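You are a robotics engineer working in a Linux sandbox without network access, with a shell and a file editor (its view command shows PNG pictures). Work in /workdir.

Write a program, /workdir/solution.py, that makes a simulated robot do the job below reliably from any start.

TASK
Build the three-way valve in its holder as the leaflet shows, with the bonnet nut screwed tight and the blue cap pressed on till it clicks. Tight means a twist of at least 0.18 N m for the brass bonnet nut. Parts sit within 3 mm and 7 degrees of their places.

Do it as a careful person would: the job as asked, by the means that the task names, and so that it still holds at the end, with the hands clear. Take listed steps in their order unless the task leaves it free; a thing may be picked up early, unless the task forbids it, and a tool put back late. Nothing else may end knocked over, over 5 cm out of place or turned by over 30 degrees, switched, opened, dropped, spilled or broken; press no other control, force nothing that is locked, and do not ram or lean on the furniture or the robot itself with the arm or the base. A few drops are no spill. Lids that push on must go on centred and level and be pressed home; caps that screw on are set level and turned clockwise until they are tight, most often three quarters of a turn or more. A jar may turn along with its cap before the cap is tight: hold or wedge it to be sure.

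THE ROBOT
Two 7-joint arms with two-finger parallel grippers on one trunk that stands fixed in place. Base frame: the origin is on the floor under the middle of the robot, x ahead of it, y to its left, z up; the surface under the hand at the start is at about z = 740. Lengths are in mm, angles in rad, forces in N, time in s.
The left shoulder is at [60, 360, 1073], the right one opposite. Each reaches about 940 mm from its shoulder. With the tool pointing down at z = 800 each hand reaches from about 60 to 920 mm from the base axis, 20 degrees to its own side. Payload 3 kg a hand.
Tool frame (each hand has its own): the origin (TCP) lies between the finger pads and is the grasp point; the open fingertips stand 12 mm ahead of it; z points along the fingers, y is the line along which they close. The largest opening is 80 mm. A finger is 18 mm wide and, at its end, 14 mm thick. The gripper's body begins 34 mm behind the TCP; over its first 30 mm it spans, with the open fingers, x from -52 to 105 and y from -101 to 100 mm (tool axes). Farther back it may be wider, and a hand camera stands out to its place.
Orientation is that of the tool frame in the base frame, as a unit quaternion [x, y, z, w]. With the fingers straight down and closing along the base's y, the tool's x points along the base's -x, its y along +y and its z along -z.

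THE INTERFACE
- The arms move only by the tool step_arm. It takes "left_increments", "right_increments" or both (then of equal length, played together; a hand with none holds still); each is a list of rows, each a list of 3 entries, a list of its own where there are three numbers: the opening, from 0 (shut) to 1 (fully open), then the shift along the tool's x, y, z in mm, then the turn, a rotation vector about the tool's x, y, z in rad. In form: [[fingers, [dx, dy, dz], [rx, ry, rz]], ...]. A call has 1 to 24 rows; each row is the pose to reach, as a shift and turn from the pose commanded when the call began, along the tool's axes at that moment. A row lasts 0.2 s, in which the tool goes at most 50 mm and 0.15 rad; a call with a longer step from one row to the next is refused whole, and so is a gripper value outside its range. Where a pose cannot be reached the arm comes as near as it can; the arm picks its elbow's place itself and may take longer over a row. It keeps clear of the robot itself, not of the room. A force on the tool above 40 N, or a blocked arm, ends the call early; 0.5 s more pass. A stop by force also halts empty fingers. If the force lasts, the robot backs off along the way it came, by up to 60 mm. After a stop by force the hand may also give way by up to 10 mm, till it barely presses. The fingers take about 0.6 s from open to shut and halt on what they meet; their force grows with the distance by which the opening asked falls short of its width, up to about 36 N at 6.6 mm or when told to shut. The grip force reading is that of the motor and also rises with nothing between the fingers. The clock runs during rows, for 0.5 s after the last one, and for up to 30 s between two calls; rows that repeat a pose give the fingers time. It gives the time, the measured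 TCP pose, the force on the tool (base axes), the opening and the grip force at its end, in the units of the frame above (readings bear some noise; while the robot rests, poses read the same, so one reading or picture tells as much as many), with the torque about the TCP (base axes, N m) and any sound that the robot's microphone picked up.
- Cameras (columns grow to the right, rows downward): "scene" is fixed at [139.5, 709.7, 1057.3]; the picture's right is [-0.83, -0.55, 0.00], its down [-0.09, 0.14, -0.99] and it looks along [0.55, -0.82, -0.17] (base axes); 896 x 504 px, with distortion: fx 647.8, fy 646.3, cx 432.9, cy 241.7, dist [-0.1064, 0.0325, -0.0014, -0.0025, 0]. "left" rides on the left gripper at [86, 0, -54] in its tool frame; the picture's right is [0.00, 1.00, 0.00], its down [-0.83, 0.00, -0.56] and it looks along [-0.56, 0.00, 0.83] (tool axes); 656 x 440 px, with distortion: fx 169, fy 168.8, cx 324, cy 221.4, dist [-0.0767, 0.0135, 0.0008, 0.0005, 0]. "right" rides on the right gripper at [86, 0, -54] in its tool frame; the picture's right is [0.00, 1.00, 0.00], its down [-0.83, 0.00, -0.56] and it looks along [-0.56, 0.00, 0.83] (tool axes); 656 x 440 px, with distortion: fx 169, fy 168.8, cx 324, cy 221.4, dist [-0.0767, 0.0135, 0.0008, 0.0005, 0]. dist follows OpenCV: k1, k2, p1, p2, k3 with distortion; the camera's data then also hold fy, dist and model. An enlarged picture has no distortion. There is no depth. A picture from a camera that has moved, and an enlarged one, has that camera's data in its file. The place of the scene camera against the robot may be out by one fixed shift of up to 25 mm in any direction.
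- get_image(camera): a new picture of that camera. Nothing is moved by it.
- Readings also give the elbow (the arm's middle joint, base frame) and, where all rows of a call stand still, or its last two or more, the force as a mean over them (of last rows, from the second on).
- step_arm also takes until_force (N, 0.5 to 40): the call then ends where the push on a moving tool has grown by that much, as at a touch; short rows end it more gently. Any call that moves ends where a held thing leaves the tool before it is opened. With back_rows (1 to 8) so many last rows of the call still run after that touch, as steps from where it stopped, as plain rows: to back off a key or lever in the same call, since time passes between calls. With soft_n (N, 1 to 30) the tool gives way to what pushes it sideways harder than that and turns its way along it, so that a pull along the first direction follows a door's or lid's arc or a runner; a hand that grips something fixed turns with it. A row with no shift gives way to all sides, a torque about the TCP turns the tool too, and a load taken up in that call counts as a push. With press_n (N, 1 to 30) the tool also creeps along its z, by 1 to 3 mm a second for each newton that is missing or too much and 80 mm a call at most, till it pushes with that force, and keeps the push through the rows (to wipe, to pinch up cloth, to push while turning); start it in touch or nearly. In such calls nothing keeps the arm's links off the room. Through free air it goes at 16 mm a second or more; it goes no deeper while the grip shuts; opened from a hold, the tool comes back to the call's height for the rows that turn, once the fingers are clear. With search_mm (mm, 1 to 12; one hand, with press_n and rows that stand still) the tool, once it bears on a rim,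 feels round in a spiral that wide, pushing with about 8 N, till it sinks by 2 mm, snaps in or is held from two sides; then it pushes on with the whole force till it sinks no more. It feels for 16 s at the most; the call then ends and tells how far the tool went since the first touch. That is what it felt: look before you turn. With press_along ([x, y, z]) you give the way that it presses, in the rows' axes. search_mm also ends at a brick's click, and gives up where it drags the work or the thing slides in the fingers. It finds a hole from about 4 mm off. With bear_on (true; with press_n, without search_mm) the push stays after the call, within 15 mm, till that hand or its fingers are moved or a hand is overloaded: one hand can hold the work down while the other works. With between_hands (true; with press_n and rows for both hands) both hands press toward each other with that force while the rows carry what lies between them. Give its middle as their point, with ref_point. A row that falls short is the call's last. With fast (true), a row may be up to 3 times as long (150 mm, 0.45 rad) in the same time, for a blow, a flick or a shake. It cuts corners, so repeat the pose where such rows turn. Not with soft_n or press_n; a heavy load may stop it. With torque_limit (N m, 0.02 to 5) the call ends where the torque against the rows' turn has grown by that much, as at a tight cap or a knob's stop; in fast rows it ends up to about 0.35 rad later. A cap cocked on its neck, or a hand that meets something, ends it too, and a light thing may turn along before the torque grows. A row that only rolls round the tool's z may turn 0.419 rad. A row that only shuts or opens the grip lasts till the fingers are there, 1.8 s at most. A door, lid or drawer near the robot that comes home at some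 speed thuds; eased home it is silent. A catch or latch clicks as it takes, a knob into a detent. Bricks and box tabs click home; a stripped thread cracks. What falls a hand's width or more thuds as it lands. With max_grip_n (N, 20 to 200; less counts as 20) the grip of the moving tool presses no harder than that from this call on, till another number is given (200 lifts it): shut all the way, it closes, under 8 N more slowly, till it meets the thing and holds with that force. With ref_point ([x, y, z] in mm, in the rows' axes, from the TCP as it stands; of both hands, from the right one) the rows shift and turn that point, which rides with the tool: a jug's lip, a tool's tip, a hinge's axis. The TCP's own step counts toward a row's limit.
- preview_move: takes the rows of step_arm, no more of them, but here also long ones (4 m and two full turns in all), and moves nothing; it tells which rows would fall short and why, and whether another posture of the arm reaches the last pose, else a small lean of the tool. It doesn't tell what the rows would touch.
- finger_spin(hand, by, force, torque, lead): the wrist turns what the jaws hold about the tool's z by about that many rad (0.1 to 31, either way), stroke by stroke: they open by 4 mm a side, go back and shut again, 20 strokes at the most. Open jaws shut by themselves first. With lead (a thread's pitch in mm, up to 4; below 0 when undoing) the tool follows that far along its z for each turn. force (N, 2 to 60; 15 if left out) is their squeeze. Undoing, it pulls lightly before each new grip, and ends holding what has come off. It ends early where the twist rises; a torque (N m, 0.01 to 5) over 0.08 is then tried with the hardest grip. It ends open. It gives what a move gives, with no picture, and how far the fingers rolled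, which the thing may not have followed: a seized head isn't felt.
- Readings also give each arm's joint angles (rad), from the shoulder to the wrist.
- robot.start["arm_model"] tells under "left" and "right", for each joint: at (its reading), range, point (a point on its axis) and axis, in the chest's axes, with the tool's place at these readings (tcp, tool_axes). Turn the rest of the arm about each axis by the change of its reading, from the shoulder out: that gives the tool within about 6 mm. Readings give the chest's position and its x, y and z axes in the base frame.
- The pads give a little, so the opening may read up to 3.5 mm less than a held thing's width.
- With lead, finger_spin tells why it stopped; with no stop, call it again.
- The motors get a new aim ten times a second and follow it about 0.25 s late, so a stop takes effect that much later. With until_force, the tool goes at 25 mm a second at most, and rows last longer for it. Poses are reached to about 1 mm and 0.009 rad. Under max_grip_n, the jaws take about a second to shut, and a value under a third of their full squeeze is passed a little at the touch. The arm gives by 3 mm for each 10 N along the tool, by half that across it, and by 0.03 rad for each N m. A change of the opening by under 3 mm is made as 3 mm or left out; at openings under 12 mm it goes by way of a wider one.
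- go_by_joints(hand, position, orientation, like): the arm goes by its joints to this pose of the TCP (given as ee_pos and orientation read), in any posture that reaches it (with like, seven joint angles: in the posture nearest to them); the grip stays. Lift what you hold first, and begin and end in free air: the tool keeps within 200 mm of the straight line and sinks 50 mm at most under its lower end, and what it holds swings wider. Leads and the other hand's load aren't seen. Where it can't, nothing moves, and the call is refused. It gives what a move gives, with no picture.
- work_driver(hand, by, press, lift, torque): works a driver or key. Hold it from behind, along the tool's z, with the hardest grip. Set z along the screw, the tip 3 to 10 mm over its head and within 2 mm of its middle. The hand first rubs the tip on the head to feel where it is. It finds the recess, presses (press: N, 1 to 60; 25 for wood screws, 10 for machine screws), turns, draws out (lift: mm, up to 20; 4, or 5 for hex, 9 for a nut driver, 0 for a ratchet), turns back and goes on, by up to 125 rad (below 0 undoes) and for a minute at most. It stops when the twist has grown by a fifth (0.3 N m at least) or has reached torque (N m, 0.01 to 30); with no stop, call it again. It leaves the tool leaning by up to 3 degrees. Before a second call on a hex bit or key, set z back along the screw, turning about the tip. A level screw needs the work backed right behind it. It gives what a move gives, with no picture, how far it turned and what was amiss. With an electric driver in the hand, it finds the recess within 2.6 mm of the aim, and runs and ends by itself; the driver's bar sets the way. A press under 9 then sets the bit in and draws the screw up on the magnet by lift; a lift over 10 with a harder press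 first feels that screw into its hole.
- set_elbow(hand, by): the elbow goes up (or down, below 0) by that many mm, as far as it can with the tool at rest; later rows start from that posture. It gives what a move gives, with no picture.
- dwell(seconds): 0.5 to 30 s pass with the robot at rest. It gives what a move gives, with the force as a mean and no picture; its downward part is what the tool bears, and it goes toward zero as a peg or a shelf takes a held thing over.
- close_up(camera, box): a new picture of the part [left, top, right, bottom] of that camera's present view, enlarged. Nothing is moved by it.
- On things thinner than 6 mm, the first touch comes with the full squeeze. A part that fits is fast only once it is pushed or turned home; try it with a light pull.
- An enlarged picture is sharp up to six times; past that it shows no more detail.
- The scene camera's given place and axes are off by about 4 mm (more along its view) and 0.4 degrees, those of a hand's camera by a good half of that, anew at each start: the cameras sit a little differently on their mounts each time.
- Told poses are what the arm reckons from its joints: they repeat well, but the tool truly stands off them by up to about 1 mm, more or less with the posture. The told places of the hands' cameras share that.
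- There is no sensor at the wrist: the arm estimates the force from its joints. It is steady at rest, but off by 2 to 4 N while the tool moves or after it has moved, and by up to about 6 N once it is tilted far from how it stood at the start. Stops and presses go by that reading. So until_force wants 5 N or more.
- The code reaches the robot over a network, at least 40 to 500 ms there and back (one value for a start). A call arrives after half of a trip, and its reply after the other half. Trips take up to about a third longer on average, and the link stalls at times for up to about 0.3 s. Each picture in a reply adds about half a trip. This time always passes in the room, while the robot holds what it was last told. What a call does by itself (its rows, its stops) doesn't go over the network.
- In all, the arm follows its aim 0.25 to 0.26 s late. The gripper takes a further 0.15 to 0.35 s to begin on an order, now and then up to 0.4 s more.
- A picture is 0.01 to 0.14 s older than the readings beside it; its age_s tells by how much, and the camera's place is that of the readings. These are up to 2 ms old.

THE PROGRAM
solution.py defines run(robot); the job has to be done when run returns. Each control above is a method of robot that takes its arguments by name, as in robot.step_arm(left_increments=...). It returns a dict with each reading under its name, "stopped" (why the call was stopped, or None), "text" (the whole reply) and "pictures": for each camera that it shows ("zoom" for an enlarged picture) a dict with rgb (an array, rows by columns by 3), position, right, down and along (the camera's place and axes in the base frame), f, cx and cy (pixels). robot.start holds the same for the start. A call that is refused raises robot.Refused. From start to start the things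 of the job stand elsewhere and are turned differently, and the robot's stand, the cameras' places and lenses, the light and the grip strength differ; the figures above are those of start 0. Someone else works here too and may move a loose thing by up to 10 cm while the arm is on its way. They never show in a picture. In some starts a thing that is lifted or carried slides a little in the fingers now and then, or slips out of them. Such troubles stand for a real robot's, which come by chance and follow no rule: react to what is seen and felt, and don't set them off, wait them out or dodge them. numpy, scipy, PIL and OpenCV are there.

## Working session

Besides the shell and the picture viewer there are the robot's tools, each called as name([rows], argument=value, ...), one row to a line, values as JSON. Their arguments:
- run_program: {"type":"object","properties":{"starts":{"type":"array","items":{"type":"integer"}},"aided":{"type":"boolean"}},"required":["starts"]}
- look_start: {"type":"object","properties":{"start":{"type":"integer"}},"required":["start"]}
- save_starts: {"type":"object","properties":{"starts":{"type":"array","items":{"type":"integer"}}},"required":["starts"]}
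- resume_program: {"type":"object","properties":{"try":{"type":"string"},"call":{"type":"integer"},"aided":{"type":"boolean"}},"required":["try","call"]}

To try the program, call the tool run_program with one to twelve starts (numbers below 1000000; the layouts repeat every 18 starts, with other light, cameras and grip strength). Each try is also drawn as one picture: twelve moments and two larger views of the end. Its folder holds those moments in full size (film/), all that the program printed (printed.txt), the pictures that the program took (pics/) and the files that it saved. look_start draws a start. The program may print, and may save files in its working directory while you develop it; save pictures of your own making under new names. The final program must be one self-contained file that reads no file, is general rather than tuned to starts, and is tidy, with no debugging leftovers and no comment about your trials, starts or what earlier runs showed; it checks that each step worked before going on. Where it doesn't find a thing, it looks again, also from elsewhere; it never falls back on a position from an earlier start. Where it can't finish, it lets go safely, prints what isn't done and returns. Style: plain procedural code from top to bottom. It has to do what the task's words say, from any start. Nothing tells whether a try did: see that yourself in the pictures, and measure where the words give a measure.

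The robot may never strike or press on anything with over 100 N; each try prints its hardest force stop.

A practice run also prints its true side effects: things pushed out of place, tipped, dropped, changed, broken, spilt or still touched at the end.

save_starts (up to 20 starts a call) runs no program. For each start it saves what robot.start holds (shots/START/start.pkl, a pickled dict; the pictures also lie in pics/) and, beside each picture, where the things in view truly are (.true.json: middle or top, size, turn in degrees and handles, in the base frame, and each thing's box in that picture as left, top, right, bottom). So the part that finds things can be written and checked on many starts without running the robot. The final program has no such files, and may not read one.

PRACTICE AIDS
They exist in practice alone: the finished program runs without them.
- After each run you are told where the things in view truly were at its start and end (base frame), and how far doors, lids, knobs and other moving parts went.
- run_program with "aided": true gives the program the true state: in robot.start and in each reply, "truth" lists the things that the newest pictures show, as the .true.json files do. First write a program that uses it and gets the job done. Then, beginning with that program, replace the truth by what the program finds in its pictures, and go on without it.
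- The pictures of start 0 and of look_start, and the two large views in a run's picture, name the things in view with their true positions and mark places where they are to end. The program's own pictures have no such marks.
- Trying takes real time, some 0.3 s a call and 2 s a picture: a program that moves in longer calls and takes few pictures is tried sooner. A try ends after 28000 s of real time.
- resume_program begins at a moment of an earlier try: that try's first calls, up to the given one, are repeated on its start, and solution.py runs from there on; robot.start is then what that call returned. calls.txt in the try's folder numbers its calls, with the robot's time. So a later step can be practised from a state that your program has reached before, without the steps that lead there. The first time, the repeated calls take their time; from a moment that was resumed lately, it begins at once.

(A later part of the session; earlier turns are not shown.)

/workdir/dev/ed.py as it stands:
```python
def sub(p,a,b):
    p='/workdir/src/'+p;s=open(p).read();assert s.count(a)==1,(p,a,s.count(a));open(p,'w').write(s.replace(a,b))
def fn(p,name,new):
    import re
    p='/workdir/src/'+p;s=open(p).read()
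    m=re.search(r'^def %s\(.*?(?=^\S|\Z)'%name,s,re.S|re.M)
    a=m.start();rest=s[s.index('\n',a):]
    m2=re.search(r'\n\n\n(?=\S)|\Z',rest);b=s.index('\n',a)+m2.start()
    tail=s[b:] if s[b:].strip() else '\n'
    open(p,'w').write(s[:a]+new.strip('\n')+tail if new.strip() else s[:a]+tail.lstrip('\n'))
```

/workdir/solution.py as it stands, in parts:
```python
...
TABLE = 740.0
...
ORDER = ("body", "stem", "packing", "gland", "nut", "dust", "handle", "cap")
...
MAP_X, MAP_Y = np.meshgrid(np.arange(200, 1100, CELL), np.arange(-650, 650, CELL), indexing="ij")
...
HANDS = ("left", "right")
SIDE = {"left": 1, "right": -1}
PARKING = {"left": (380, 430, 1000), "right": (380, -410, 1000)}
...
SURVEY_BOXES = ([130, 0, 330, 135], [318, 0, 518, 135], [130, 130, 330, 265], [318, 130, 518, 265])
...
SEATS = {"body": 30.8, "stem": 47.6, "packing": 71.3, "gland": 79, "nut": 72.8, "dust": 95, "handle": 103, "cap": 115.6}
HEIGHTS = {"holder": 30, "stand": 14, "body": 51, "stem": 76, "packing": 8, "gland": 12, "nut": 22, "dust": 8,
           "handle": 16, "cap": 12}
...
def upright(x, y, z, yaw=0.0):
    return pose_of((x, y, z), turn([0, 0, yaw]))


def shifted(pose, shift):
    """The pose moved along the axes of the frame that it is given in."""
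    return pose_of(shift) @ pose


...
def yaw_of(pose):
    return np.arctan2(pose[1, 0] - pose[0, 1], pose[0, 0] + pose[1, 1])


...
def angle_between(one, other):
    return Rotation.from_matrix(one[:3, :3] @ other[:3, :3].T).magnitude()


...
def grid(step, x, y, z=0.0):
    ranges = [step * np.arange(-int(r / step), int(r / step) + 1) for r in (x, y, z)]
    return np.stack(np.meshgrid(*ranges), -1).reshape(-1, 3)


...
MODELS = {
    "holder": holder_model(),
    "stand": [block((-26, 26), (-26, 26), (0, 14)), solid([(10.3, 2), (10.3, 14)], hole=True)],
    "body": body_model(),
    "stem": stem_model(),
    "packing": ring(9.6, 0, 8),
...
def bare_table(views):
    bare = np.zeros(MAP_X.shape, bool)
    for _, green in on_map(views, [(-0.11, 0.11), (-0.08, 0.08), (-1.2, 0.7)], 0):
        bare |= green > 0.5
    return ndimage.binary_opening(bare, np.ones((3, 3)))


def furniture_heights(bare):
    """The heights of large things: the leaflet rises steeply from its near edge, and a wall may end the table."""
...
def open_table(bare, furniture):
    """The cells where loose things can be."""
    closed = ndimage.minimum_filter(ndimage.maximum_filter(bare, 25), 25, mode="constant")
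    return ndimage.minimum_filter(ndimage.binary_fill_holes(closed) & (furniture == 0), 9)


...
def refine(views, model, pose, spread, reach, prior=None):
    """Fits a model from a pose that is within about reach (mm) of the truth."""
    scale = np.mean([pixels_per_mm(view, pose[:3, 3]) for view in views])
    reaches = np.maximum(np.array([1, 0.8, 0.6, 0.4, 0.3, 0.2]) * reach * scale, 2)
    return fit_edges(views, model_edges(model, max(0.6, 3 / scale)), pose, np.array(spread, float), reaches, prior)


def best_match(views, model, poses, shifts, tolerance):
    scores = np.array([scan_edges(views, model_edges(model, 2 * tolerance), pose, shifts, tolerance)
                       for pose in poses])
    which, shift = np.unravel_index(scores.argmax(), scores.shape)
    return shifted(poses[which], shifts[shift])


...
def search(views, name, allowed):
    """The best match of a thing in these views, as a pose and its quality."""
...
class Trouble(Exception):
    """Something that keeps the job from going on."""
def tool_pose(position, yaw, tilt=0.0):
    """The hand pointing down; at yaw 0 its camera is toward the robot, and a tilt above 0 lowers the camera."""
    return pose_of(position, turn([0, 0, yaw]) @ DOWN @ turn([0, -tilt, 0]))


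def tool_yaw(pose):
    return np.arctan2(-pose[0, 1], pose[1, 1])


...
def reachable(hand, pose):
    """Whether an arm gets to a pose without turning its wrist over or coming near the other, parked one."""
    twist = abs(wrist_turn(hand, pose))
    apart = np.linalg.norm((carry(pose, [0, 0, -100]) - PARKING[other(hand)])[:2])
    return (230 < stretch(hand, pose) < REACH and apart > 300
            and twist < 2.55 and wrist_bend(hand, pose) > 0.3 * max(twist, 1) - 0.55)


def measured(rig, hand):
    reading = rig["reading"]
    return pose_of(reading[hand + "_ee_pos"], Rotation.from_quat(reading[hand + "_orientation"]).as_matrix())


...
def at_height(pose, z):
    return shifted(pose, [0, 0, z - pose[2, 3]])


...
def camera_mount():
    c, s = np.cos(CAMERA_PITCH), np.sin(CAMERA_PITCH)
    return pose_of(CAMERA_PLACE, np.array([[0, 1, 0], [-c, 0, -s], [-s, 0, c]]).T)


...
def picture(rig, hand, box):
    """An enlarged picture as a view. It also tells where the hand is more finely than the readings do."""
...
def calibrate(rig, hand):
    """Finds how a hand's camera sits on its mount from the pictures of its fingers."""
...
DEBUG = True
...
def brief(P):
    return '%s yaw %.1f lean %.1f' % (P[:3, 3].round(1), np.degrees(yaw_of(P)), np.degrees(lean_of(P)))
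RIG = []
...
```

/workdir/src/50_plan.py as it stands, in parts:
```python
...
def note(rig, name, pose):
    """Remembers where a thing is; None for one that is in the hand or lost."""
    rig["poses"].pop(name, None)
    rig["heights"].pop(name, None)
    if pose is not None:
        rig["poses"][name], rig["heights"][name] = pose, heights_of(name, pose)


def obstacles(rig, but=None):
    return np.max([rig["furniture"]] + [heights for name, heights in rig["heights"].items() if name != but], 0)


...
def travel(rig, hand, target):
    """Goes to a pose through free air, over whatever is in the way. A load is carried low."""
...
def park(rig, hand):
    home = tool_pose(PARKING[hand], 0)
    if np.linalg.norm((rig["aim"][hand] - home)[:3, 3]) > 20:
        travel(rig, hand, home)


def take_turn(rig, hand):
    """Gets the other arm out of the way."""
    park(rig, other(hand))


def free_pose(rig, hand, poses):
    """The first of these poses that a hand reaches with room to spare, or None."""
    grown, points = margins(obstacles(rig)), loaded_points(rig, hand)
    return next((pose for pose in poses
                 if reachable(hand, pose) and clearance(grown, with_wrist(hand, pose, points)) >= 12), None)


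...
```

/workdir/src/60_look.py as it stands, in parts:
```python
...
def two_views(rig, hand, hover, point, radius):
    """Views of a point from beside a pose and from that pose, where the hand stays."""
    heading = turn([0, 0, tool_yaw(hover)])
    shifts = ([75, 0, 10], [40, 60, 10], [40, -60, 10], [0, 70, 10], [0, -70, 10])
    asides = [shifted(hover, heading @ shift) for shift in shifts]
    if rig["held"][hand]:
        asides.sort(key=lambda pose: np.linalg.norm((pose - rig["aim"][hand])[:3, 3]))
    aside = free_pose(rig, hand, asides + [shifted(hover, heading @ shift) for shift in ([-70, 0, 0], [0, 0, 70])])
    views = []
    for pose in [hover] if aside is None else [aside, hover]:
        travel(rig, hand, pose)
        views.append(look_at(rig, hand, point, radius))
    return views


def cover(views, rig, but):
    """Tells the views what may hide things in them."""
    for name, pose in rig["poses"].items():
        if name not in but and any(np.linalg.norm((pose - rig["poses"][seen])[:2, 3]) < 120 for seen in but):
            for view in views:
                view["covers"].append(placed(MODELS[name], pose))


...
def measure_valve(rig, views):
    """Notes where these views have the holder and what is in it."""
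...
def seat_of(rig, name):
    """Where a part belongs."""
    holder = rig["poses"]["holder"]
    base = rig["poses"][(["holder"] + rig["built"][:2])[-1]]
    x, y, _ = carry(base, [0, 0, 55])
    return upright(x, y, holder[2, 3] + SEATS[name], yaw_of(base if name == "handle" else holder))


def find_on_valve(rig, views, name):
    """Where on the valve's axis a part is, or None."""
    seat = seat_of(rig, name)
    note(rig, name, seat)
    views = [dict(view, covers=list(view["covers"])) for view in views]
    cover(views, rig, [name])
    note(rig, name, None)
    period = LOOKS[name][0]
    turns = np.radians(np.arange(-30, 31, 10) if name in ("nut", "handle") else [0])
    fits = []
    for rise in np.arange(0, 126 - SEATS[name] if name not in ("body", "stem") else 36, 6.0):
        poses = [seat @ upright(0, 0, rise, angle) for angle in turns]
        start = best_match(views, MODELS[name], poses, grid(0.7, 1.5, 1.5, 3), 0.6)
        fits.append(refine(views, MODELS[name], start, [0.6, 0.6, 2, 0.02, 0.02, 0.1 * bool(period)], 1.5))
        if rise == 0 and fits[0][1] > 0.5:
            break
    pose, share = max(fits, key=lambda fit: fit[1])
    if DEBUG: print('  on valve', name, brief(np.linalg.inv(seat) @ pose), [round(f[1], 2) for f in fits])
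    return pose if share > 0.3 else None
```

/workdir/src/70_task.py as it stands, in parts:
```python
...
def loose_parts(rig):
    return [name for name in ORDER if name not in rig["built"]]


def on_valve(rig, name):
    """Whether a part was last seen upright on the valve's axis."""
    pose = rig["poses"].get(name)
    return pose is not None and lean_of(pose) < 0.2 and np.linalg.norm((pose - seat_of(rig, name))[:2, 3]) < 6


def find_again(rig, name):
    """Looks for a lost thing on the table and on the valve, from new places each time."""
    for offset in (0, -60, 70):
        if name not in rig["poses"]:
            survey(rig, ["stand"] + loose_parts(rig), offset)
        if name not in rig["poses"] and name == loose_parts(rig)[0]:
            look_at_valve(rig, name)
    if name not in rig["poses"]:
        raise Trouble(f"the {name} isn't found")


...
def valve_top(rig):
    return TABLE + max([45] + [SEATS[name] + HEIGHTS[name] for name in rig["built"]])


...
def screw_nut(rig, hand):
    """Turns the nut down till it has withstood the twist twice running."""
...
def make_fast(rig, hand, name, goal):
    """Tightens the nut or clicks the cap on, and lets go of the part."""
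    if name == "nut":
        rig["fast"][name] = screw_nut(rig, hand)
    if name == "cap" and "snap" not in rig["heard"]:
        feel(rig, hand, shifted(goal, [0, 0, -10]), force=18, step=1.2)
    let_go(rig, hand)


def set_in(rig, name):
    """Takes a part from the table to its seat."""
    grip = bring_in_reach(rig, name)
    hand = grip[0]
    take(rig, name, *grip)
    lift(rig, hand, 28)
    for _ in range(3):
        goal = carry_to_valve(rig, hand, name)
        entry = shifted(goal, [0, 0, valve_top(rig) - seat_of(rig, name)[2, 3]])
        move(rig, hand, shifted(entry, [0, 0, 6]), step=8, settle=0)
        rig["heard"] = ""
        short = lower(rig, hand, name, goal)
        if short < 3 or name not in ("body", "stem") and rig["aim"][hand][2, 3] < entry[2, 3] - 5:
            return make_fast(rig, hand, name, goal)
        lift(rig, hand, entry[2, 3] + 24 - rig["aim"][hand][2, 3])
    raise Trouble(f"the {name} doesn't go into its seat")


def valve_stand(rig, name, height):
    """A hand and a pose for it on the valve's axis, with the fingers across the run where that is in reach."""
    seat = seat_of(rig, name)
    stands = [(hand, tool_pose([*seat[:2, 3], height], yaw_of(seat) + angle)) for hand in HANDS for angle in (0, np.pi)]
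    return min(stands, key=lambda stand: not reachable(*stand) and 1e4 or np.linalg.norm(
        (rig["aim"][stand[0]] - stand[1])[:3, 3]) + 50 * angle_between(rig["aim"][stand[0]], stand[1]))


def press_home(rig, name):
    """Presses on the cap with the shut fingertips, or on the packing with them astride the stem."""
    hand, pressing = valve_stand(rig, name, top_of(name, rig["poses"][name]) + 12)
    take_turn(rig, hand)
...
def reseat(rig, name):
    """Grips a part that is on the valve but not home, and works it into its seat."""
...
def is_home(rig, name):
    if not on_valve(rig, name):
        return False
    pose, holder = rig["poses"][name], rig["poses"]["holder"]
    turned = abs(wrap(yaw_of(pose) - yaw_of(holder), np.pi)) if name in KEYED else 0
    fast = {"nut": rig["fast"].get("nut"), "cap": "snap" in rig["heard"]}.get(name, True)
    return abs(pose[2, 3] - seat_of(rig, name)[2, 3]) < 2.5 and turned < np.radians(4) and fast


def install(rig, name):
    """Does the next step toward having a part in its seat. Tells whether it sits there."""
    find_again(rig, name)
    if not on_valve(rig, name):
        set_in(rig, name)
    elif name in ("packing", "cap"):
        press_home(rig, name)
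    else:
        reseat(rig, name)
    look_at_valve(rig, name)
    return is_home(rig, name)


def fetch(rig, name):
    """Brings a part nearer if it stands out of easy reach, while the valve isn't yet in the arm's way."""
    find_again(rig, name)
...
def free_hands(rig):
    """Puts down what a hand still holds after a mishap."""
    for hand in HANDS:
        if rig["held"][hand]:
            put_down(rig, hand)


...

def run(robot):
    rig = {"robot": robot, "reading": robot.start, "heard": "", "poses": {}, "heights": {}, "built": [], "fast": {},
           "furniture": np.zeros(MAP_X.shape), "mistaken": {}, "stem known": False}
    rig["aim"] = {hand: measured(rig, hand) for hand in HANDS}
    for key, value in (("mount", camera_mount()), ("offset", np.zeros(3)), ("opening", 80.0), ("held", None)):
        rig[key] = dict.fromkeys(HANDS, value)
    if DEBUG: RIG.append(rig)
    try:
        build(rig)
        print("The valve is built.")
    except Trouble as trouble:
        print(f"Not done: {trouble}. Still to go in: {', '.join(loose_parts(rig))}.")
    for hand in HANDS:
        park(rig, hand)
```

```bash
cd /workdir; grep -h "^calib" runs/0{19,2}*/printed.txt | awk '{print $NF}' | sort | tr '\n' ' '; echo; grep -h -o -E "heard[^]]*" runs/0{19,2}*/printed.txt | sort | uniq -c | sort -rn | head -20; cat runs/023_start20/printed.txt | grep -v "^=" | cut -c1-210 | head -120
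```

```text
0.82 0.82 0.85 0.87 0.87 0.89 0.9 0.9 0.9 0.9 0.9 0.91 0.91 0.93 0.93 0.94 0.94 0.94 0.94 0.95 0.95 0.95 0.96 0.96 0.96 0.96 0.96 0.96 0.96 0.96 0.96 0.97 0.97 0.97 0.97 0.97 0.97 0.98 0.98 0.98 0.98 0.99 0.99 0.99 
     35 heard: thud'
      6 heard: snap', 'stopped in row 10 (right hand): touch'
      4 heard: thud', 'stops so far: 1, the hardest at 40 N'
      2 heard: snap'
      1 heard: thud, thud'
      1 heard: thud', 'stopped in row 3 (right hand): the held thing left the tool'
      1 heard: snap', 'stopped in row 9 (right hand): touch'
calib left [-3.2  0.5  2.7] 0.87
calib right [ 1.2 -0.5 -3.7] 0.98
    body (0, 0) [ 328. -200.] [ 331.1 -204.2  740. ] 0.15
  rests [(0, 1.46), (0, 1.1), (0, 1.08), (0, 1.52), (91, 0.68), (90, 0.59), (90, 0.92), (90, 0.93)]
t78 body left direct tilt 0 yaw -40 table [447.9  90.6 740.7] yaw -9.3 lean 0.0 0.57
  valve [549.7 -79.4 739.7] yaw -89.8 lean 0.0 0.88
  held body [ 0.4 -0.1 42.9] same [ 1.  -0.1 42.9] 0.66 slid [ 1.1 -0.  42.6] [-0.2 -0.2 -0.4] 0.69
  t126 l {'until_force': 9} [550.0, -81.3, 813.4] F [-0.6, -0.7, -1.6] w 27.8 ['stopped in row 14 (left hand): touch']
  lowered body short 0.4 off [ 0.2 -0.6]
  valve [549.4 -79.4 739.7] yaw -89.8 lean 0.0 0.8
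  on valve body [0.4 0.3 0.2] yaw 0.1 lean 0.4 [0.74]
  rests [(0, 0.73), (95, 0.19), (95, 0.18)]
t143 stem left direct tilt 0 yaw -4 table [654.9 248.  740.1] yaw 83.8 lean 0.0 0.68
  bores {0: [0.19], 1: [0.19]}
  bores {0: [0.19], 1: [0.19]}
  bores {0: [0.19], 1: [0.19, 0.17], 2: [0.21]}
  rests [(0, 0.8), (95, 0.16), (95, 0.16)]
t162 stem left direct tilt 0 yaw -6 table [654.9 247.9 740.1] yaw -3.8 lean 0.0 0.75
  SLIP stem after 2.5 s moved [ -2. -12.  28.]
  t178 l  [653.0, 236.0, 837.1] F [-0.9, 0.8, -0.2] w 0.0 ['stopped in row 1 (left hand): the held thing left the tool']
Mishap: the stem has slipped out of the hand.
  rests [(0, 0.74), (95, 0.16), (95, 0.15)]
t218 stem left direct tilt 0 yaw -5 table [655.  248.1 740.1] yaw -2.0 lean 0.0 0.69
  bores {1: [0.2], 2: [0.19]}
  bores {1: [0.2], 2: [0.19]}
  bores {1: [0.2], 2: [0.19, 0.19], 3: [0.2]}
  rests [(0, 0.77), (95, 0.16), (95, 0.15)]
t238 stem left direct tilt 0 yaw -2 table [655.1 248.1 740.1] yaw -2.8 lean 0.0 0.72
  valve [549.3 -79.8 739.5] yaw -89.8 lean 0.0 0.76
  built body [ 0.5  0.1 30.8] yaw 0.4 lean 0.3 0.69
  held stem [ 0.1  0.2 69.4] same [-0.3  0.3 69.4] 0.74 slid [ 0.7  0.3 67.7] [ 0.  -0.3  0.1] 0.77
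  t272 l {'until_force': 9} [551.1, -80.8, 858.2] F [-1.5, -1.1, -0.3] w 6.2 ['stopped in row 24 (left hand): touch']
  lowered stem short 1.8 off [ 1.  -0.5]
  valve [548.9 -79.6 739.8] yaw -89.8 lean 0.0 0.68
  on valve stem [-0.7 -0.6  1.2] yaw 0.1 lean 0.1 [0.78]
  rests [(0, 0.63), (94, 0.31)]
t289 packing left direct tilt 0 yaw -20 table [712.5  94.9 740.3] yaw -0.0 lean 0.0 0.58
  valve [549.2 -79.6 739.4] yaw -89.8 lean 0.0 0.78
  built stem [ 0.  -0.3 47.6] yaw -0.1 lean 0.2 0.71
  held packing [ 0.6 -0.  15.6] same [ 0.2 -0.  15.5] 0.72 slid [ 0.9 -0.1 14.9] [-0.  -0.3 -0. ] 0.9
  t317 l {'until_force': 9} [551.4, -80.7, 833.1] F [-0.4, -0.2, 1.2] w 18.0 ['stopped in row 5 (left hand): touch']
  lowered packing short -0.3 off [ 0.5 -0.5]
  valve [549.  -79.8 739.8] yaw -89.8 lean 0.0 0.67
  on valve packing [-0.1 -0.   0.4] yaw 0.0 lean 0.1 [0.76]
  rests [(0, 0.76), (180, 0.39), (92, 0.31)]
t336 gland left direct tilt 0 yaw -10 table [743.5 238.9 740.6] yaw -0.0 lean 0.0 0.71
  valve [549.  -79.8 739.8] yaw -89.8 lean 0.0 0.75
  built stem [ 0.  -0.3 47.7] yaw -0.0 lean 0.3 0.7
  held gland [ 0.3  0.  16.7] same [ 0.4 -0.  16.7] 0.81 slid [-0.2 -0.  17.2] [-0.   0.1  0. ] 0.73
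  t368 l {'until_force': 9} [551.0, -79.9, 835.5] F [-1.5, 0.3, -0.7] w 24.5 ['stopped in row 5 (left hand): touch']
  lowered gland short 0.2 off [0.4 0.3]
  valve [549.1 -79.7 739.7] yaw -89.8 lean 0.0 0.67
  on valve gland [-0.1  0.2  0.2] yaw -0.0 lean 0.1 [0.82]
  rests [(0, 0.81), (180, 0.45), (89, 0.22)]
t385 nut left direct tilt 0 yaw -47 table [ 328.6 -198.3  740.7] yaw 43.7 lean 0.0 0.76
  valve [549.3 -79.3 739.6] yaw -89.8 lean 0.0 0.77
  built stem [ 0.1 -0.2 47.7] yaw -0.0 lean 0.4 0.65
  held nut [-0.2 -0.  21. ] same [-0.5 -0.1 21. ] 0.76 slid [ 0.  -0.1 20.6] [-0.   0.7 -0. ] 0.8
  t418 l {'until_force': 9} [550.6, -80.2, 841.8] F [-0.9, 0.4, -1.4] w 33.5 ['stopped in row 4 (left hand): touch']
  lowered nut short 3.4 off [ 0.6 -0.8]
  t436 l {'press_n': 9, 'search_mm': 3} [549.7, -80.1, 838.6] F [0.6, -0.5, 6.7] w 33.5 ['the left tool went since the first touch: [-0.6, -0.4, -0.1]']
  searched nut short 0.2 off [-0.3 -0.7]
  spin [548.6, -78.9, 836.3] ['fingers rolled: 12.008', 'strokes: 5']
  spin [548.8, -78.9, 836.0] ['fingers rolled: 6.318', 'strokes: 4', 'stopped: the twist at the wrist rose to the torque asked for']
  spin [549.9, -79.9, 836.2] ['fingers rolled: 0.035', 'strokes: 2', 'stopped: the twist at the wrist rose to the torque asked for']
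  valve [549.9 -79.7 739.7] yaw -89.8 lean 0.0 0.56
  on valve nut [0.5 0.2 0.6] yaw -24.5 lean 0.3 [0.9]
  rests [(0, 0.46), (90, 0.14)]
t569 dust right direct tilt 0 yaw 160 table [ 641.7 -105.5  740.1] yaw 0.0 lean 0.0 0.41
Mishap: the dust can't be seen or got at where it was thought to be.
  rests [(0, 0.82), (92, 0.24)]
t611 dust right direct tilt 0 yaw 10 table [ 649.7 -164.4  740.3] yaw -0.0 lean 0.0 0.77
  SLIP dust after 5.9 s moved [-80.  76. 147.]
  t626 r  [569.5, -88.7, 900.0] F [-0.3, -0.4, 0.0] w 0.0 ['heard: thud', 'stopped in row 3 (right hand): the held thing left the tool']
Mishap: the dust has slipped out of the hand.
  rests [(0, 0.81), (86, 0.25)]
t663 dust right direct tilt 0 yaw 20 table [ 678.3 -105.7  739.6] yaw -0.0 lean 0.0 0.76
  valve [548.8 -81.5 739.4] yaw -90.0 lean 0.0 0.77
  built stem [ 0.  -0.2 47.7] yaw -1.1 lean 0.3 0.7
  held dust [ 0.3 -0.  13.1] same [ 0.  -0.1 13.1] 0.93 slid [-0.2 -0.1 13.2] [-0.  -0.2 -0. ] 0.93
  t688 r {'until_force': 9} [550.0, -80.0, 847.1] F [-0.9, -1.2, 1.2] w 23.0 ['stopped in row 21 (right hand): touch']
  lowered dust short -0.3 off [0.3 0.1]
  valve [548.9 -81.5 739.4] yaw -90.1 lean 0.0 0.74
  on valve dust [ 0.  -0.3  0.2] yaw -0.0 lean 0.1 [0.71]
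  rests [(0, 0.78), (180, 0.35), (165, 0.34), (94, 0.25), (91, 0.25)]
t714 handle left direct tilt 0 yaw -68 table [ 520.5 -217.8  740.6] yaw 112.3 lean 0.0 0.73
  valve [549.4 -79.5 739.7] yaw -89.9 lean 0.0 0.77
  built stem [ 0.1 -0.2 47.7] yaw -1.3 lean 0.3 0.6
  held handle [ 0.4  0.  13. ] same [-0.1 -0.1 13. ] 0.67 slid [-0.2 -0.1 13. ] [-0.  -0.  -0.2] 0.69
  t751 l {'until_force': 9} [551.2, -80.2, 855.4] F [-0.8, 0.8, -0.2] w 20.5 ['stopped in row 17 (left hand): touch']
  lowered handle short 0.1 off [ 1.4 -0.2]
  valve [549.4 -79.5 739.6] yaw -89.9 lean 0.0 0.7
  on valve handle [ 0.   0.2 -0.2] yaw -0.2 lean 0.3 [0.71]
  rests [(0, 1.02), (180, 0.72), (93, 0.38)]
t776 cap right direct tilt 0 yaw 0 table [ 404.1 -385.5  740.3] yaw 0.0 lean 0.0 0.97
  valve [549.  -81.1 739.2] yaw -90.1 lean 0.0 0.72
  built stem [ 0.1 -0.2 47.7] yaw -1.2 lean 0.3 0.41
  held cap [-0.1  0.  13. ] same [ 0.1 -0.  13. ] 0.54 slid [-1.2 -0.  13.7] [ 0.  -0.7  0. ] 0.72
  t802 r {'until_force': 9} [549.8, -80.1, 867.7] F [-1.5, 1.6, -1.1] w 16.5 ['heard: snap', 'stopped in row 10 (right hand): touch']
  lowered cap short -1.7 off [0.4 0.9]
  valve [548.9 -81.5 739. ] yaw -90.2 lean 0.0 0.65
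  on valve cap [0.4 0.2 0.5] yaw 0.0 lean 0.1 [0.9]
The valve is built.
```

```bash
cd /workdir/dev; cat > e1.py <<'E'
from ed import *
fn('60_look.py','survey','''
def survey(rig, offset):
    """Looks over the whole table with both hands and notes where the things on it are."""
    views = []
    for hand in sorted(HANDS, key=lambda hand: -np.linalg.norm(rig["aim"][hand][:3, 3] - PARKING[hand])):
        take_turn(rig, hand)
        for x, z in ((750, 1030), (480, 1000)):
            travel(rig, hand, tool_pose([x - abs(offset), (210 + offset) * SIDE[hand], z], 0))
            views += [picture(rig, hand, box) for box in SURVEY_BOXES]
    bare = bare_table(views)
    rig["furniture"] = furniture_heights(bare)
    rig["table"] = open_table(bare, rig["furniture"])
    for name in ["stand"] + loose_parts(rig):
        note(rig, name, None)
    for name in sorted((name for name in LOOKS if name not in rig["poses"]), key=lambda name: -LOOKS[name][1]):
        trusted = rig["mistaken"].get(name, 0) < 2
        pose, share = search(views, name, rig["table"] & (obstacles(rig) == 0) & trusted)
        if DEBUG and (share < .45): print('survey', name, None if pose is None else brief(pose), round(share, 2))
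        if share > 0.3:
            note(rig, name, pose)
''')
fn('60_look.py','find_on_valve','''
def find_on_valve(rig, views, name, expected):
    """Where on the valve's axis a part is, or None. Less proof is asked where it is expected."""
    seat = seat_of(rig, name)
    note(rig, name, seat)
    views = [dict(view, covers=list(view["covers"])) for view in views]
    cover(views, rig, [name])
    note(rig, name, None)
    proof = {"packing": 0.65, "gland": 0.6, "cap": 0.6}.get(name, 0.5)
    turns = np.radians(np.arange(-30, 31, 10) if name in ("nut", "handle") else [0])
    fits = []
    for rise in np.arange(0, 126 - SEATS[name] if name not in ("body", "stem") else 36, 6.0):
        poses = [seat @ upright(0, 0, rise, angle) for angle in turns]
        start = best_match(views, MODELS[name], poses, grid(0.7, 1.5, 1.5, 3), 0.6)
        fits.append(refine(views, MODELS[name], start, [0.6, 0.6, 2, 0.02, 0.02, 0.1 * bool(LOOKS[name][0])], 1.5))
        if fits[0][1] > proof + 0.05:
            break
    pose, share = max(fits, key=lambda fit: fit[1])
    if DEBUG: print('  on valve', name, brief(np.linalg.inv(seat) @ pose), [round(f[1], 2) for f in fits])
    return pose if share > proof - 0.15 * expected else None
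''')
sub('60_look.py','''    shifts = ([75, 0, 10], [40, 60, 10], [40, -60, 10], [0, 70, 10], [0, -70, 10])
    asides = [shifted(hover, heading @ shift) for shift in shifts]
    if rig["held"][hand]:
        asides.sort(key=lambda pose: np.linalg.norm((pose - rig["aim"][hand])[:3, 3]))
''','''    asides = [shifted(hover, heading @ [x, y, 10]) for x, y in ((75, 0), (40, 60), (40, -60), (0, 70), (0, -70))]
    if rig["held"][hand]:
        asides.sort(key=lambda pose: np.linalg.norm((pose - rig["aim"][hand])[:3, 3]))
''')
fn('70_task.py','find_again','''
def find(rig, name):
    """Looks for a thing whose place isn't known, on the table and on the valve, from new places each time."""
    for offset in (0, -60, 70):
        if name not in rig["poses"]:
            survey(rig, offset)
        if name not in rig["poses"] and name == loose_parts(rig)[0]:
            look_at_valve(rig, name, expected=False)
    if name not in rig["poses"]:
        raise Trouble(f"the {name} isn't found")
    return True
''')
fn('70_task.py','valve_stand','''
def valve_stand(rig, name, height):
    """The nearest hand and a pose for it on the valve's axis, with the fingers across the run."""
    seat = seat_of(rig, name)
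    poses = [tool_pose([*seat[:2, 3], height], yaw_of(seat) + angle) for angle in (0, np.pi)]
    stands = [(np.linalg.norm((aim - pose)[:3, 3]) + 50 * angle_between(aim, pose), hand, pose)
              for hand, aim in rig["aim"].items() for pose in poses if reachable(hand, pose)]
    if not stands:
        raise Trouble("no hand reaches the valve")
    return min(stands, key=lambda stand: stand[0])[1:]
''')
fn('70_task.py','look_at_valve','''
def look_at_valve(rig, name, expected=True):
    """Notes where a part is on the valve, if it is there."""
    holder = rig["poses"]["holder"]
    top = max(valve_top(rig), TABLE + SEATS[name] + HEIGHTS[name]) + 32
    hand = min(HANDS, key=lambda hand: np.linalg.norm((rig["aim"][hand] - holder)[:2, 3]))
    take_turn(rig, hand)
    rig["opening"][hand] = 80.0
    if DEBUG: rig['tag'] = (name, 'after')
    stand = free_pose(rig, hand, [tool_pose([*holder[:2, 3], top + rise], yaw)
                                  for rise in (0, 40) for yaw in (tool_yaw(rig["aim"][hand]), 0)])
    if stand is None:
        raise Trouble("there is no room to look at the valve")
    views = two_views(rig, hand, stand, holder[:3, 3] + [0, 0, 62], 72)
    measure_valve(rig, views)
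    note(rig, name, find_on_valve(rig, views, name, expected))
''')
sub('70_task.py','''        rig["heard"] = ""
''','')
sub('70_task.py','rig["fast"][name] = screw_nut(rig, hand)','rig["tight"] = screw_nut(rig, hand)')
sub('70_task.py','{"nut": rig["fast"].get("nut"),','{"nut": rig["tight"],')
fn('70_task.py','install','''
def install(rig, name):
    """Does the next step toward having a part in its seat. Tells whether it sits there."""
    find(rig, name)
    if is_home(rig, name):
        return True
    if not on_valve(rig, name):
        set_in(rig, name)
    elif name in ("packing", "cap"):
        press_home(rig, name)
    else:
        reseat(rig, name)
    look_at_valve(rig, name)
    return is_home(rig, name)
''')
sub('70_task.py','''    find_again(rig, name)
    grip = plan''','''    find(rig, name)
    grip = plan''')
fn('70_task.py','persist','''
def persist(rig, step, subject, attempts):
    """Repeats a step for a thing or a hand till it tells of success."""
    for _ in range(attempts):
        try:
            free_hands(rig)
            if step(rig, subject):
                return True
        except (Trouble, rig["robot"].Refused) as trouble:
            print(f"Mishap: {trouble}.")
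            rig["stem known"] = False
    return False
''')
fn('70_task.py','build','''
def get_ready(rig, hand):
    """Calibrates a hand's camera, over other backgrounds if need be."""
    for y in (210, 280, 150):
        travel(rig, hand, tool_pose([480, y * SIDE[hand], 1000], 0))
        if calibrate(rig, hand):
            return True
    return False


def build(rig):
    """Does the job. Returns what kept it from being finished, or None."""
    for hand in HANDS:
        if not persist(rig, get_ready, hand, 2):
            return f"the {hand} camera could not be calibrated"
    if not persist(rig, find, "holder", 2):
        return "the holder was not found"
    for name in ORDER[1:]:
        persist(rig, fetch, name, 3)
    for name in ORDER:
        if not persist(rig, install, name, 9):
            return f"the {name} could not be put in"
        note(rig, name, at_height(rig["poses"][name], seat_of(rig, name)[2, 3]))
        rig["built"].append(name)
    return None
''')
fn('70_task.py','run','''
def run(robot):
    rig = {"robot": robot, "reading": robot.start, "heard": "", "poses": {}, "heights": {}, "built": [],
           "furniture": np.zeros(MAP_X.shape), "mistaken": {}, "stem known": False, "tight": False}
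    rig["aim"] = {hand: measured(rig, hand) for hand in HANDS}
    for key, value in (("mount", camera_mount()), ("offset", np.zeros(3)), ("opening", 80.0), ("held", None)):
        rig[key] = dict.fromkeys(HANDS, value)
    if DEBUG: RIG.append(rig)
    failure = build(rig)
    for hand in HANDS:
        persist(rig, park, hand, 3)
    print(f"Not done: {failure}. Still to go in: {', '.join(loose_parts(rig))}." if failure else "The valve is built.")
''')
sub('50_plan.py','''        travel(rig, hand, home)
''','''        travel(rig, hand, home)
    return True
''')
E
python3 e1.py; cd ..; dev/mk.sh dev/x_drop.py; grep -n "find_again" solution.py; cat dev/x_tumble.py dev/x_over.py | head -90
```

```text
RNG = np.random.default_rng()
NAMES = {"green-marked valve body": "body", "steel valve stem": "stem", "white packing ring": "packing", "black steel gland": "gland", "yellow dust ring": "dust", "red wing handle": "handle", "brass bonnet nut": "nut", "blue stem cap": "cap"}
def toss(rig, name):
    find_again(rig, name)
    grip = approach(rig, name); hand = grip[0]
    take(rig, name, *grip); lift(rig, hand, 28)
    pose = rig["aim"][hand]
    for _ in range(200):
        a = RNG.uniform(0.6, 1.3) * RNG.choice([-1, 1])
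        xy = pose[:2, 3] * [.6, 1] + [210, 0] + RNG.uniform(-40, 40, 2)
        goal = tool_pose([*xy, RNG.uniform(860, 930)], tool_yaw(pose) + RNG.uniform(-.5, .5), a)
        if reachable(hand, goal) and free_pose(rig, hand, [goal]) is not None and np.linalg.norm(xy - rig['poses']['holder'][:2, 3]) > 150: break
    else:
        goal = shifted(pose, [0, 0, 90])
    travel(rig, hand, goal)
    rig["held"][hand] = None
    set_opening(rig, hand, 80)
    print('NOTE dropped', name, 'from', goal[:3, 3].round(), round(a, 2))
    travel(rig, hand, tool_pose([*goal[:2, 3], 980], 0))
    return True
def build(rig):
    for hand in HANDS:
        travel(rig, hand, tool_pose([480, 210 * SIDE[hand], 1000], 0))
        calibrate(rig, hand)
    survey(rig, list(LOOKS))
    for name in ORDER[::-1]:
        persist(rig, toss, name, 2)
    rig['tag'] = ('survey',)
    survey(rig, ['stand'])
    truth = {}
    for cam in ('scene', 'left', 'right'):
        T = rig['robot'].get_image(camera=cam)['truth']
        for t in T['things'] if isinstance(T, dict) else T:
            if t['name'] in NAMES: truth[NAMES[t['name']]] = t
    rig['aim']['truth'] = truth
    print('NOTE', {n: (t['centre'], t['tilt']) for n, t in truth.items()})
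    for name, t in truth.items():
        c = np.array(t['centre'])
        hand = 'left' if c[1] > 0 else 'right'
        try:
            take_turn(rig, hand)
            rig['opening'][hand] = 80.0
            hover = free_pose(rig, hand, [tool_pose([c[0], c[1], z], bearing(hand, pose_of(c)), tilt) for z in (810 + 25 * (name == 'body'), 850, 900) for tilt in (0, .3, .5)])
            rig['tag'] = (name, 'tumbled')
            two_views(rig, hand, hover, c, max(LOOKS[name][1], HEIGHTS[name] / 2) + 30)
        except Exception as e: print('NOTE', name, e)
RNG = np.random.default_rng()
NAMES = {"green-marked valve body": "body", "steel valve stem": "stem", "white packing ring": "packing", "black steel gland": "gland", "yellow dust ring": "dust", "red wing handle": "handle", "brass bonnet nut": "nut", "blue stem cap": "cap"}
def truths(rig):
    truth = {}
    for cam in ('scene', 'left', 'right'):
        T = rig['robot'].get_image(camera=cam)['truth']
        for t in T['things'] if isinstance(T, dict) else T:
            if t['name'] in NAMES: truth[NAMES[t['name']]] = t
    return truth
def toss(rig, name):
    find_again(rig, name)
    grip = bring_in_reach(rig, name); hand = grip[0]
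    take(rig, name, *grip); lift(rig, hand, 28)
    goal = [g for g in setting_poses(rig, name, rig["held"][hand][1], rig["aim"][hand]) if reachable(hand, g)][0]
    hover = shifted(goal, [0, 0, valve_top(rig) + 24 - seat_of(rig, name)[2, 3]])
    a = RNG.uniform(0, 6.3); off = RNG.uniform(0, 70) * np.array([np.cos(a), np.sin(a), 0])
    travel(rig, hand, within_reach(hand, shifted(hover, off)))
    rig["held"][hand] = None
    set_opening(rig, hand, width(rig, hand) + 15)
    rig['robot'].dwell(seconds=1.5)
    rig['tag'] = (name, 'fallen')
    H = rig['poses']['holder']
    for yaw in (0, 2.0, -2.0):
        stand = free_pose(rig, hand, [tool_pose(H[:3, 3] + turn([0, 0, yaw]) @ [0, 0, 175], yaw + d) for d in (0, .4, -.4, .8, -.8)])
        if stand is not None:
            travel(rig, hand, stand); look_at(rig, hand, H[:3, 3] + [0, 0, 35], 95)
    t = truths(rig).get(name)
    rig['aim'].setdefault('truth', {})[name] = t
    print('NOTE', name, 'off', (H[:3, :3].T @ off)[:2].round(), '->', t and (carry(np.linalg.inv(H), t['centre']).round(), t['tilt']))
    return True
def build(rig):
    for hand in HANDS:
        travel(rig, hand, tool_pose([480, 210 * SIDE[hand], 1000], 0))
        calibrate(rig, hand)
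    survey(rig, list(LOOKS))
    for name in ORDER[:2]:
        assert persist(rig, install, name, 9)
        rig["built"].append(name)
    for name in RNG.permutation(ORDER[2:]):
        persist(rig, toss, str(name), 2)
```

run_program(starts=[1,3,4])

```text
start 1: the program ran to its end; ended at 911 s after 288 calls; force stops 0; side effects: none; picture: runs/027_start1/film.png
truly, at the start (base frame, mm): green-marked valve body middle [621.0, 152.0, 765.0], turned -5.0 degrees; steel valve stem middle [773.0, 116.0, 778.0], turned -98.0 degrees; white packing ring middle [519.0, 194.0, 744.0], turned -170.0 degrees; black steel gland middle [814.0, -18.0, 746.0], turned 107.0 degrees; yellow dust ring middle [630.0, -131.0, 744.0], turned -107.0 degrees; red wing handle middle [725.0, -264.0, 748.0], turned -78.0 degrees; brass bonnet nut middle [623.0, -57.0, 751.0], turned -157.0 degrees; blue stem cap middle [730.0, 143.0, 746.0], turned 143.0 degrees; plug stand middle [750.0, 300.0, 747.0], turned -90.0 degrees
truly, at the end (base frame, mm): green-marked valve body middle [708.0, 143.0, 758.0], turned 145.0 degrees; steel valve stem middle [773.0, 116.0, 778.0], turned -98.0 degrees; white packing ring middle [519.0, 194.0, 744.0], turned -170.0 degrees; black steel gland middle [780.0, -132.0, 746.0], turned 106.0 degrees; yellow dust ring middle [630.0, -131.0, 744.0], turned -107.0 degrees; red wing handle middle [725.0, -264.0, 748.0], turned -78.0 degrees; brass bonnet nut middle [623.0, -57.0, 751.0], turned -157.0 degrees; blue stem cap middle [639.0, 311.0, 746.0], turned 143.0 degrees
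                                                                                                                                                                                                                                                                                                                                                                                                                                                                                                                                                                                                                                                                                                                                                                                                                                                                                                                                                                                                                                                                                                                                                                                                                                                                                                                                                                                                                                                                                                                                                                                                                                                                                                                                                                                                                                                                                                                                                                                                                                                                                                                                                                                                                                                                                                                                                                                                                                                                                                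                                                                                                  =

start 3: the program ran to its end; ended at 736 s after 341 calls; force stops 0; side effects: none; picture: runs/027_start3/film.png
truly, at the start (base frame, mm): green-marked valve body middle [530.0, -2.0, 765.0], turned -105.0 degrees; steel valve stem middle [799.0, 53.0, 778.0], turned 4.0 degrees; white packing ring middle [774.0, -1.0, 744.0], turned 164.0 degrees; black steel gland middle [612.0, 2.0, 746.0], turned 172.0 degrees; yellow dust ring middle [597.0, -355.0, 744.0], turned -137.0 degrees; red wing handle middle [730.0, -62.0, 748.0], turned -16.0 degrees; brass bonnet nut middle [826.0, -74.0, 751.0], turned -110.0 degrees; blue stem cap middle [820.0, -226.0, 746.0], turned -53.0 degrees; plug stand middle [700.0, 150.0, 747.0], turned -90.0 degrees
truly, at the end (base frame, mm): green-marked valve body middle [639.0, -130.0, 795.0], turned -90.0 degrees; steel valve stem middle [672.0, 48.0, 750.0], turned -90.0 degrees; white packing ring middle [601.0, 148.0, 744.0], turned 164.0 degrees; black steel gland middle [612.0, 2.0, 746.0], turned 172.0 degrees; yellow dust ring middle [597.0, -355.0, 744.0], turned -137.0 degrees; red wing handle middle [730.0, -62.0, 748.0], turned -16.0 degrees; brass bonnet nut middle [782.0, -151.0, 751.0], turned -140.0 degrees; blue stem cap middle [820.0, -226.0, 746.0], turned -53.0 degrees
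                                                                                                                                                                                                                                                                                                                                                                                                                                                                                                                                                                                                                                                                                                                                                                                                                                                                                                                                                                                                                                                                                                                                                                                                                                                                                                                                                                                                                                                                                                                                                                                                                                                                                                                                                                                                                                                                                                                                                                                                                                                                                                                                                                                                                                                                                                                                                                                                                                                                                                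                                                                                                  =

start 4: the program ran to its end; ended at 615 s after 285 calls; force stops 0; side effects: none; picture: runs/027_start4/film.png
truly, at the start (base frame, mm): green-marked valve body middle [783.0, 343.0, 765.0], turned -173.0 degrees; steel valve stem middle [793.0, 106.0, 778.0], turned 41.0 degrees; white packing ring middle [823.0, -19.0, 744.0], turned 151.0 degrees; black steel gland middle [810.0, -106.0, 746.0], turned 97.0 degrees; yellow dust ring middle [806.0, -226.0, 744.0], turned 146.0 degrees; red wing handle middle [586.0, -261.0, 748.0], turned -96.0 degrees; brass bonnet nut middle [565.0, -91.0, 751.0], turned -17.0 degrees; blue stem cap middle [722.0, -182.0, 746.0], turned 91.0 degrees; plug stand middle [700.0, 300.0, 747.0], turned -90.0 degrees
truly, at the end (base frame, mm): green-marked valve body middle [891.0, 212.0, 765.0], turned -78.0 degrees; steel valve stem middle [793.0, 106.0, 778.0], turned 41.0 degrees; white packing ring middle [680.0, 191.0, 744.0], turned 151.0 degrees; black steel gland middle [759.0, -110.0, 746.0], turned 87.0 degrees; yellow dust ring middle [806.0, -226.0, 744.0], turned 146.0 degrees; red wing handle middle [586.0, -261.0, 748.0], turned -96.0 degrees; brass bonnet nut middle [565.0, -91.0, 751.0], turned -17.0 degrees; blue stem cap middle [722.0, -182.0, 746.0], turned 91.0 degrees; plug stand middle [700.0, 300.0, 747.0], turned -90.0 degrees
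                                                                                                                                                                                                                                                                                                                                                                                                                                                                                                                                                                                                                                                                                                                                                                                                                                                                                                                                                                                                                                                                                                                                                                                                                                                                                                                                                                                                                                                                                                                                                                                                                                                                                                                                                                                                                                                                                                                                                                                                                                                                                                                                                                                                                                                                                                                                                                                                                                                                                                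                                                                                                  =
```

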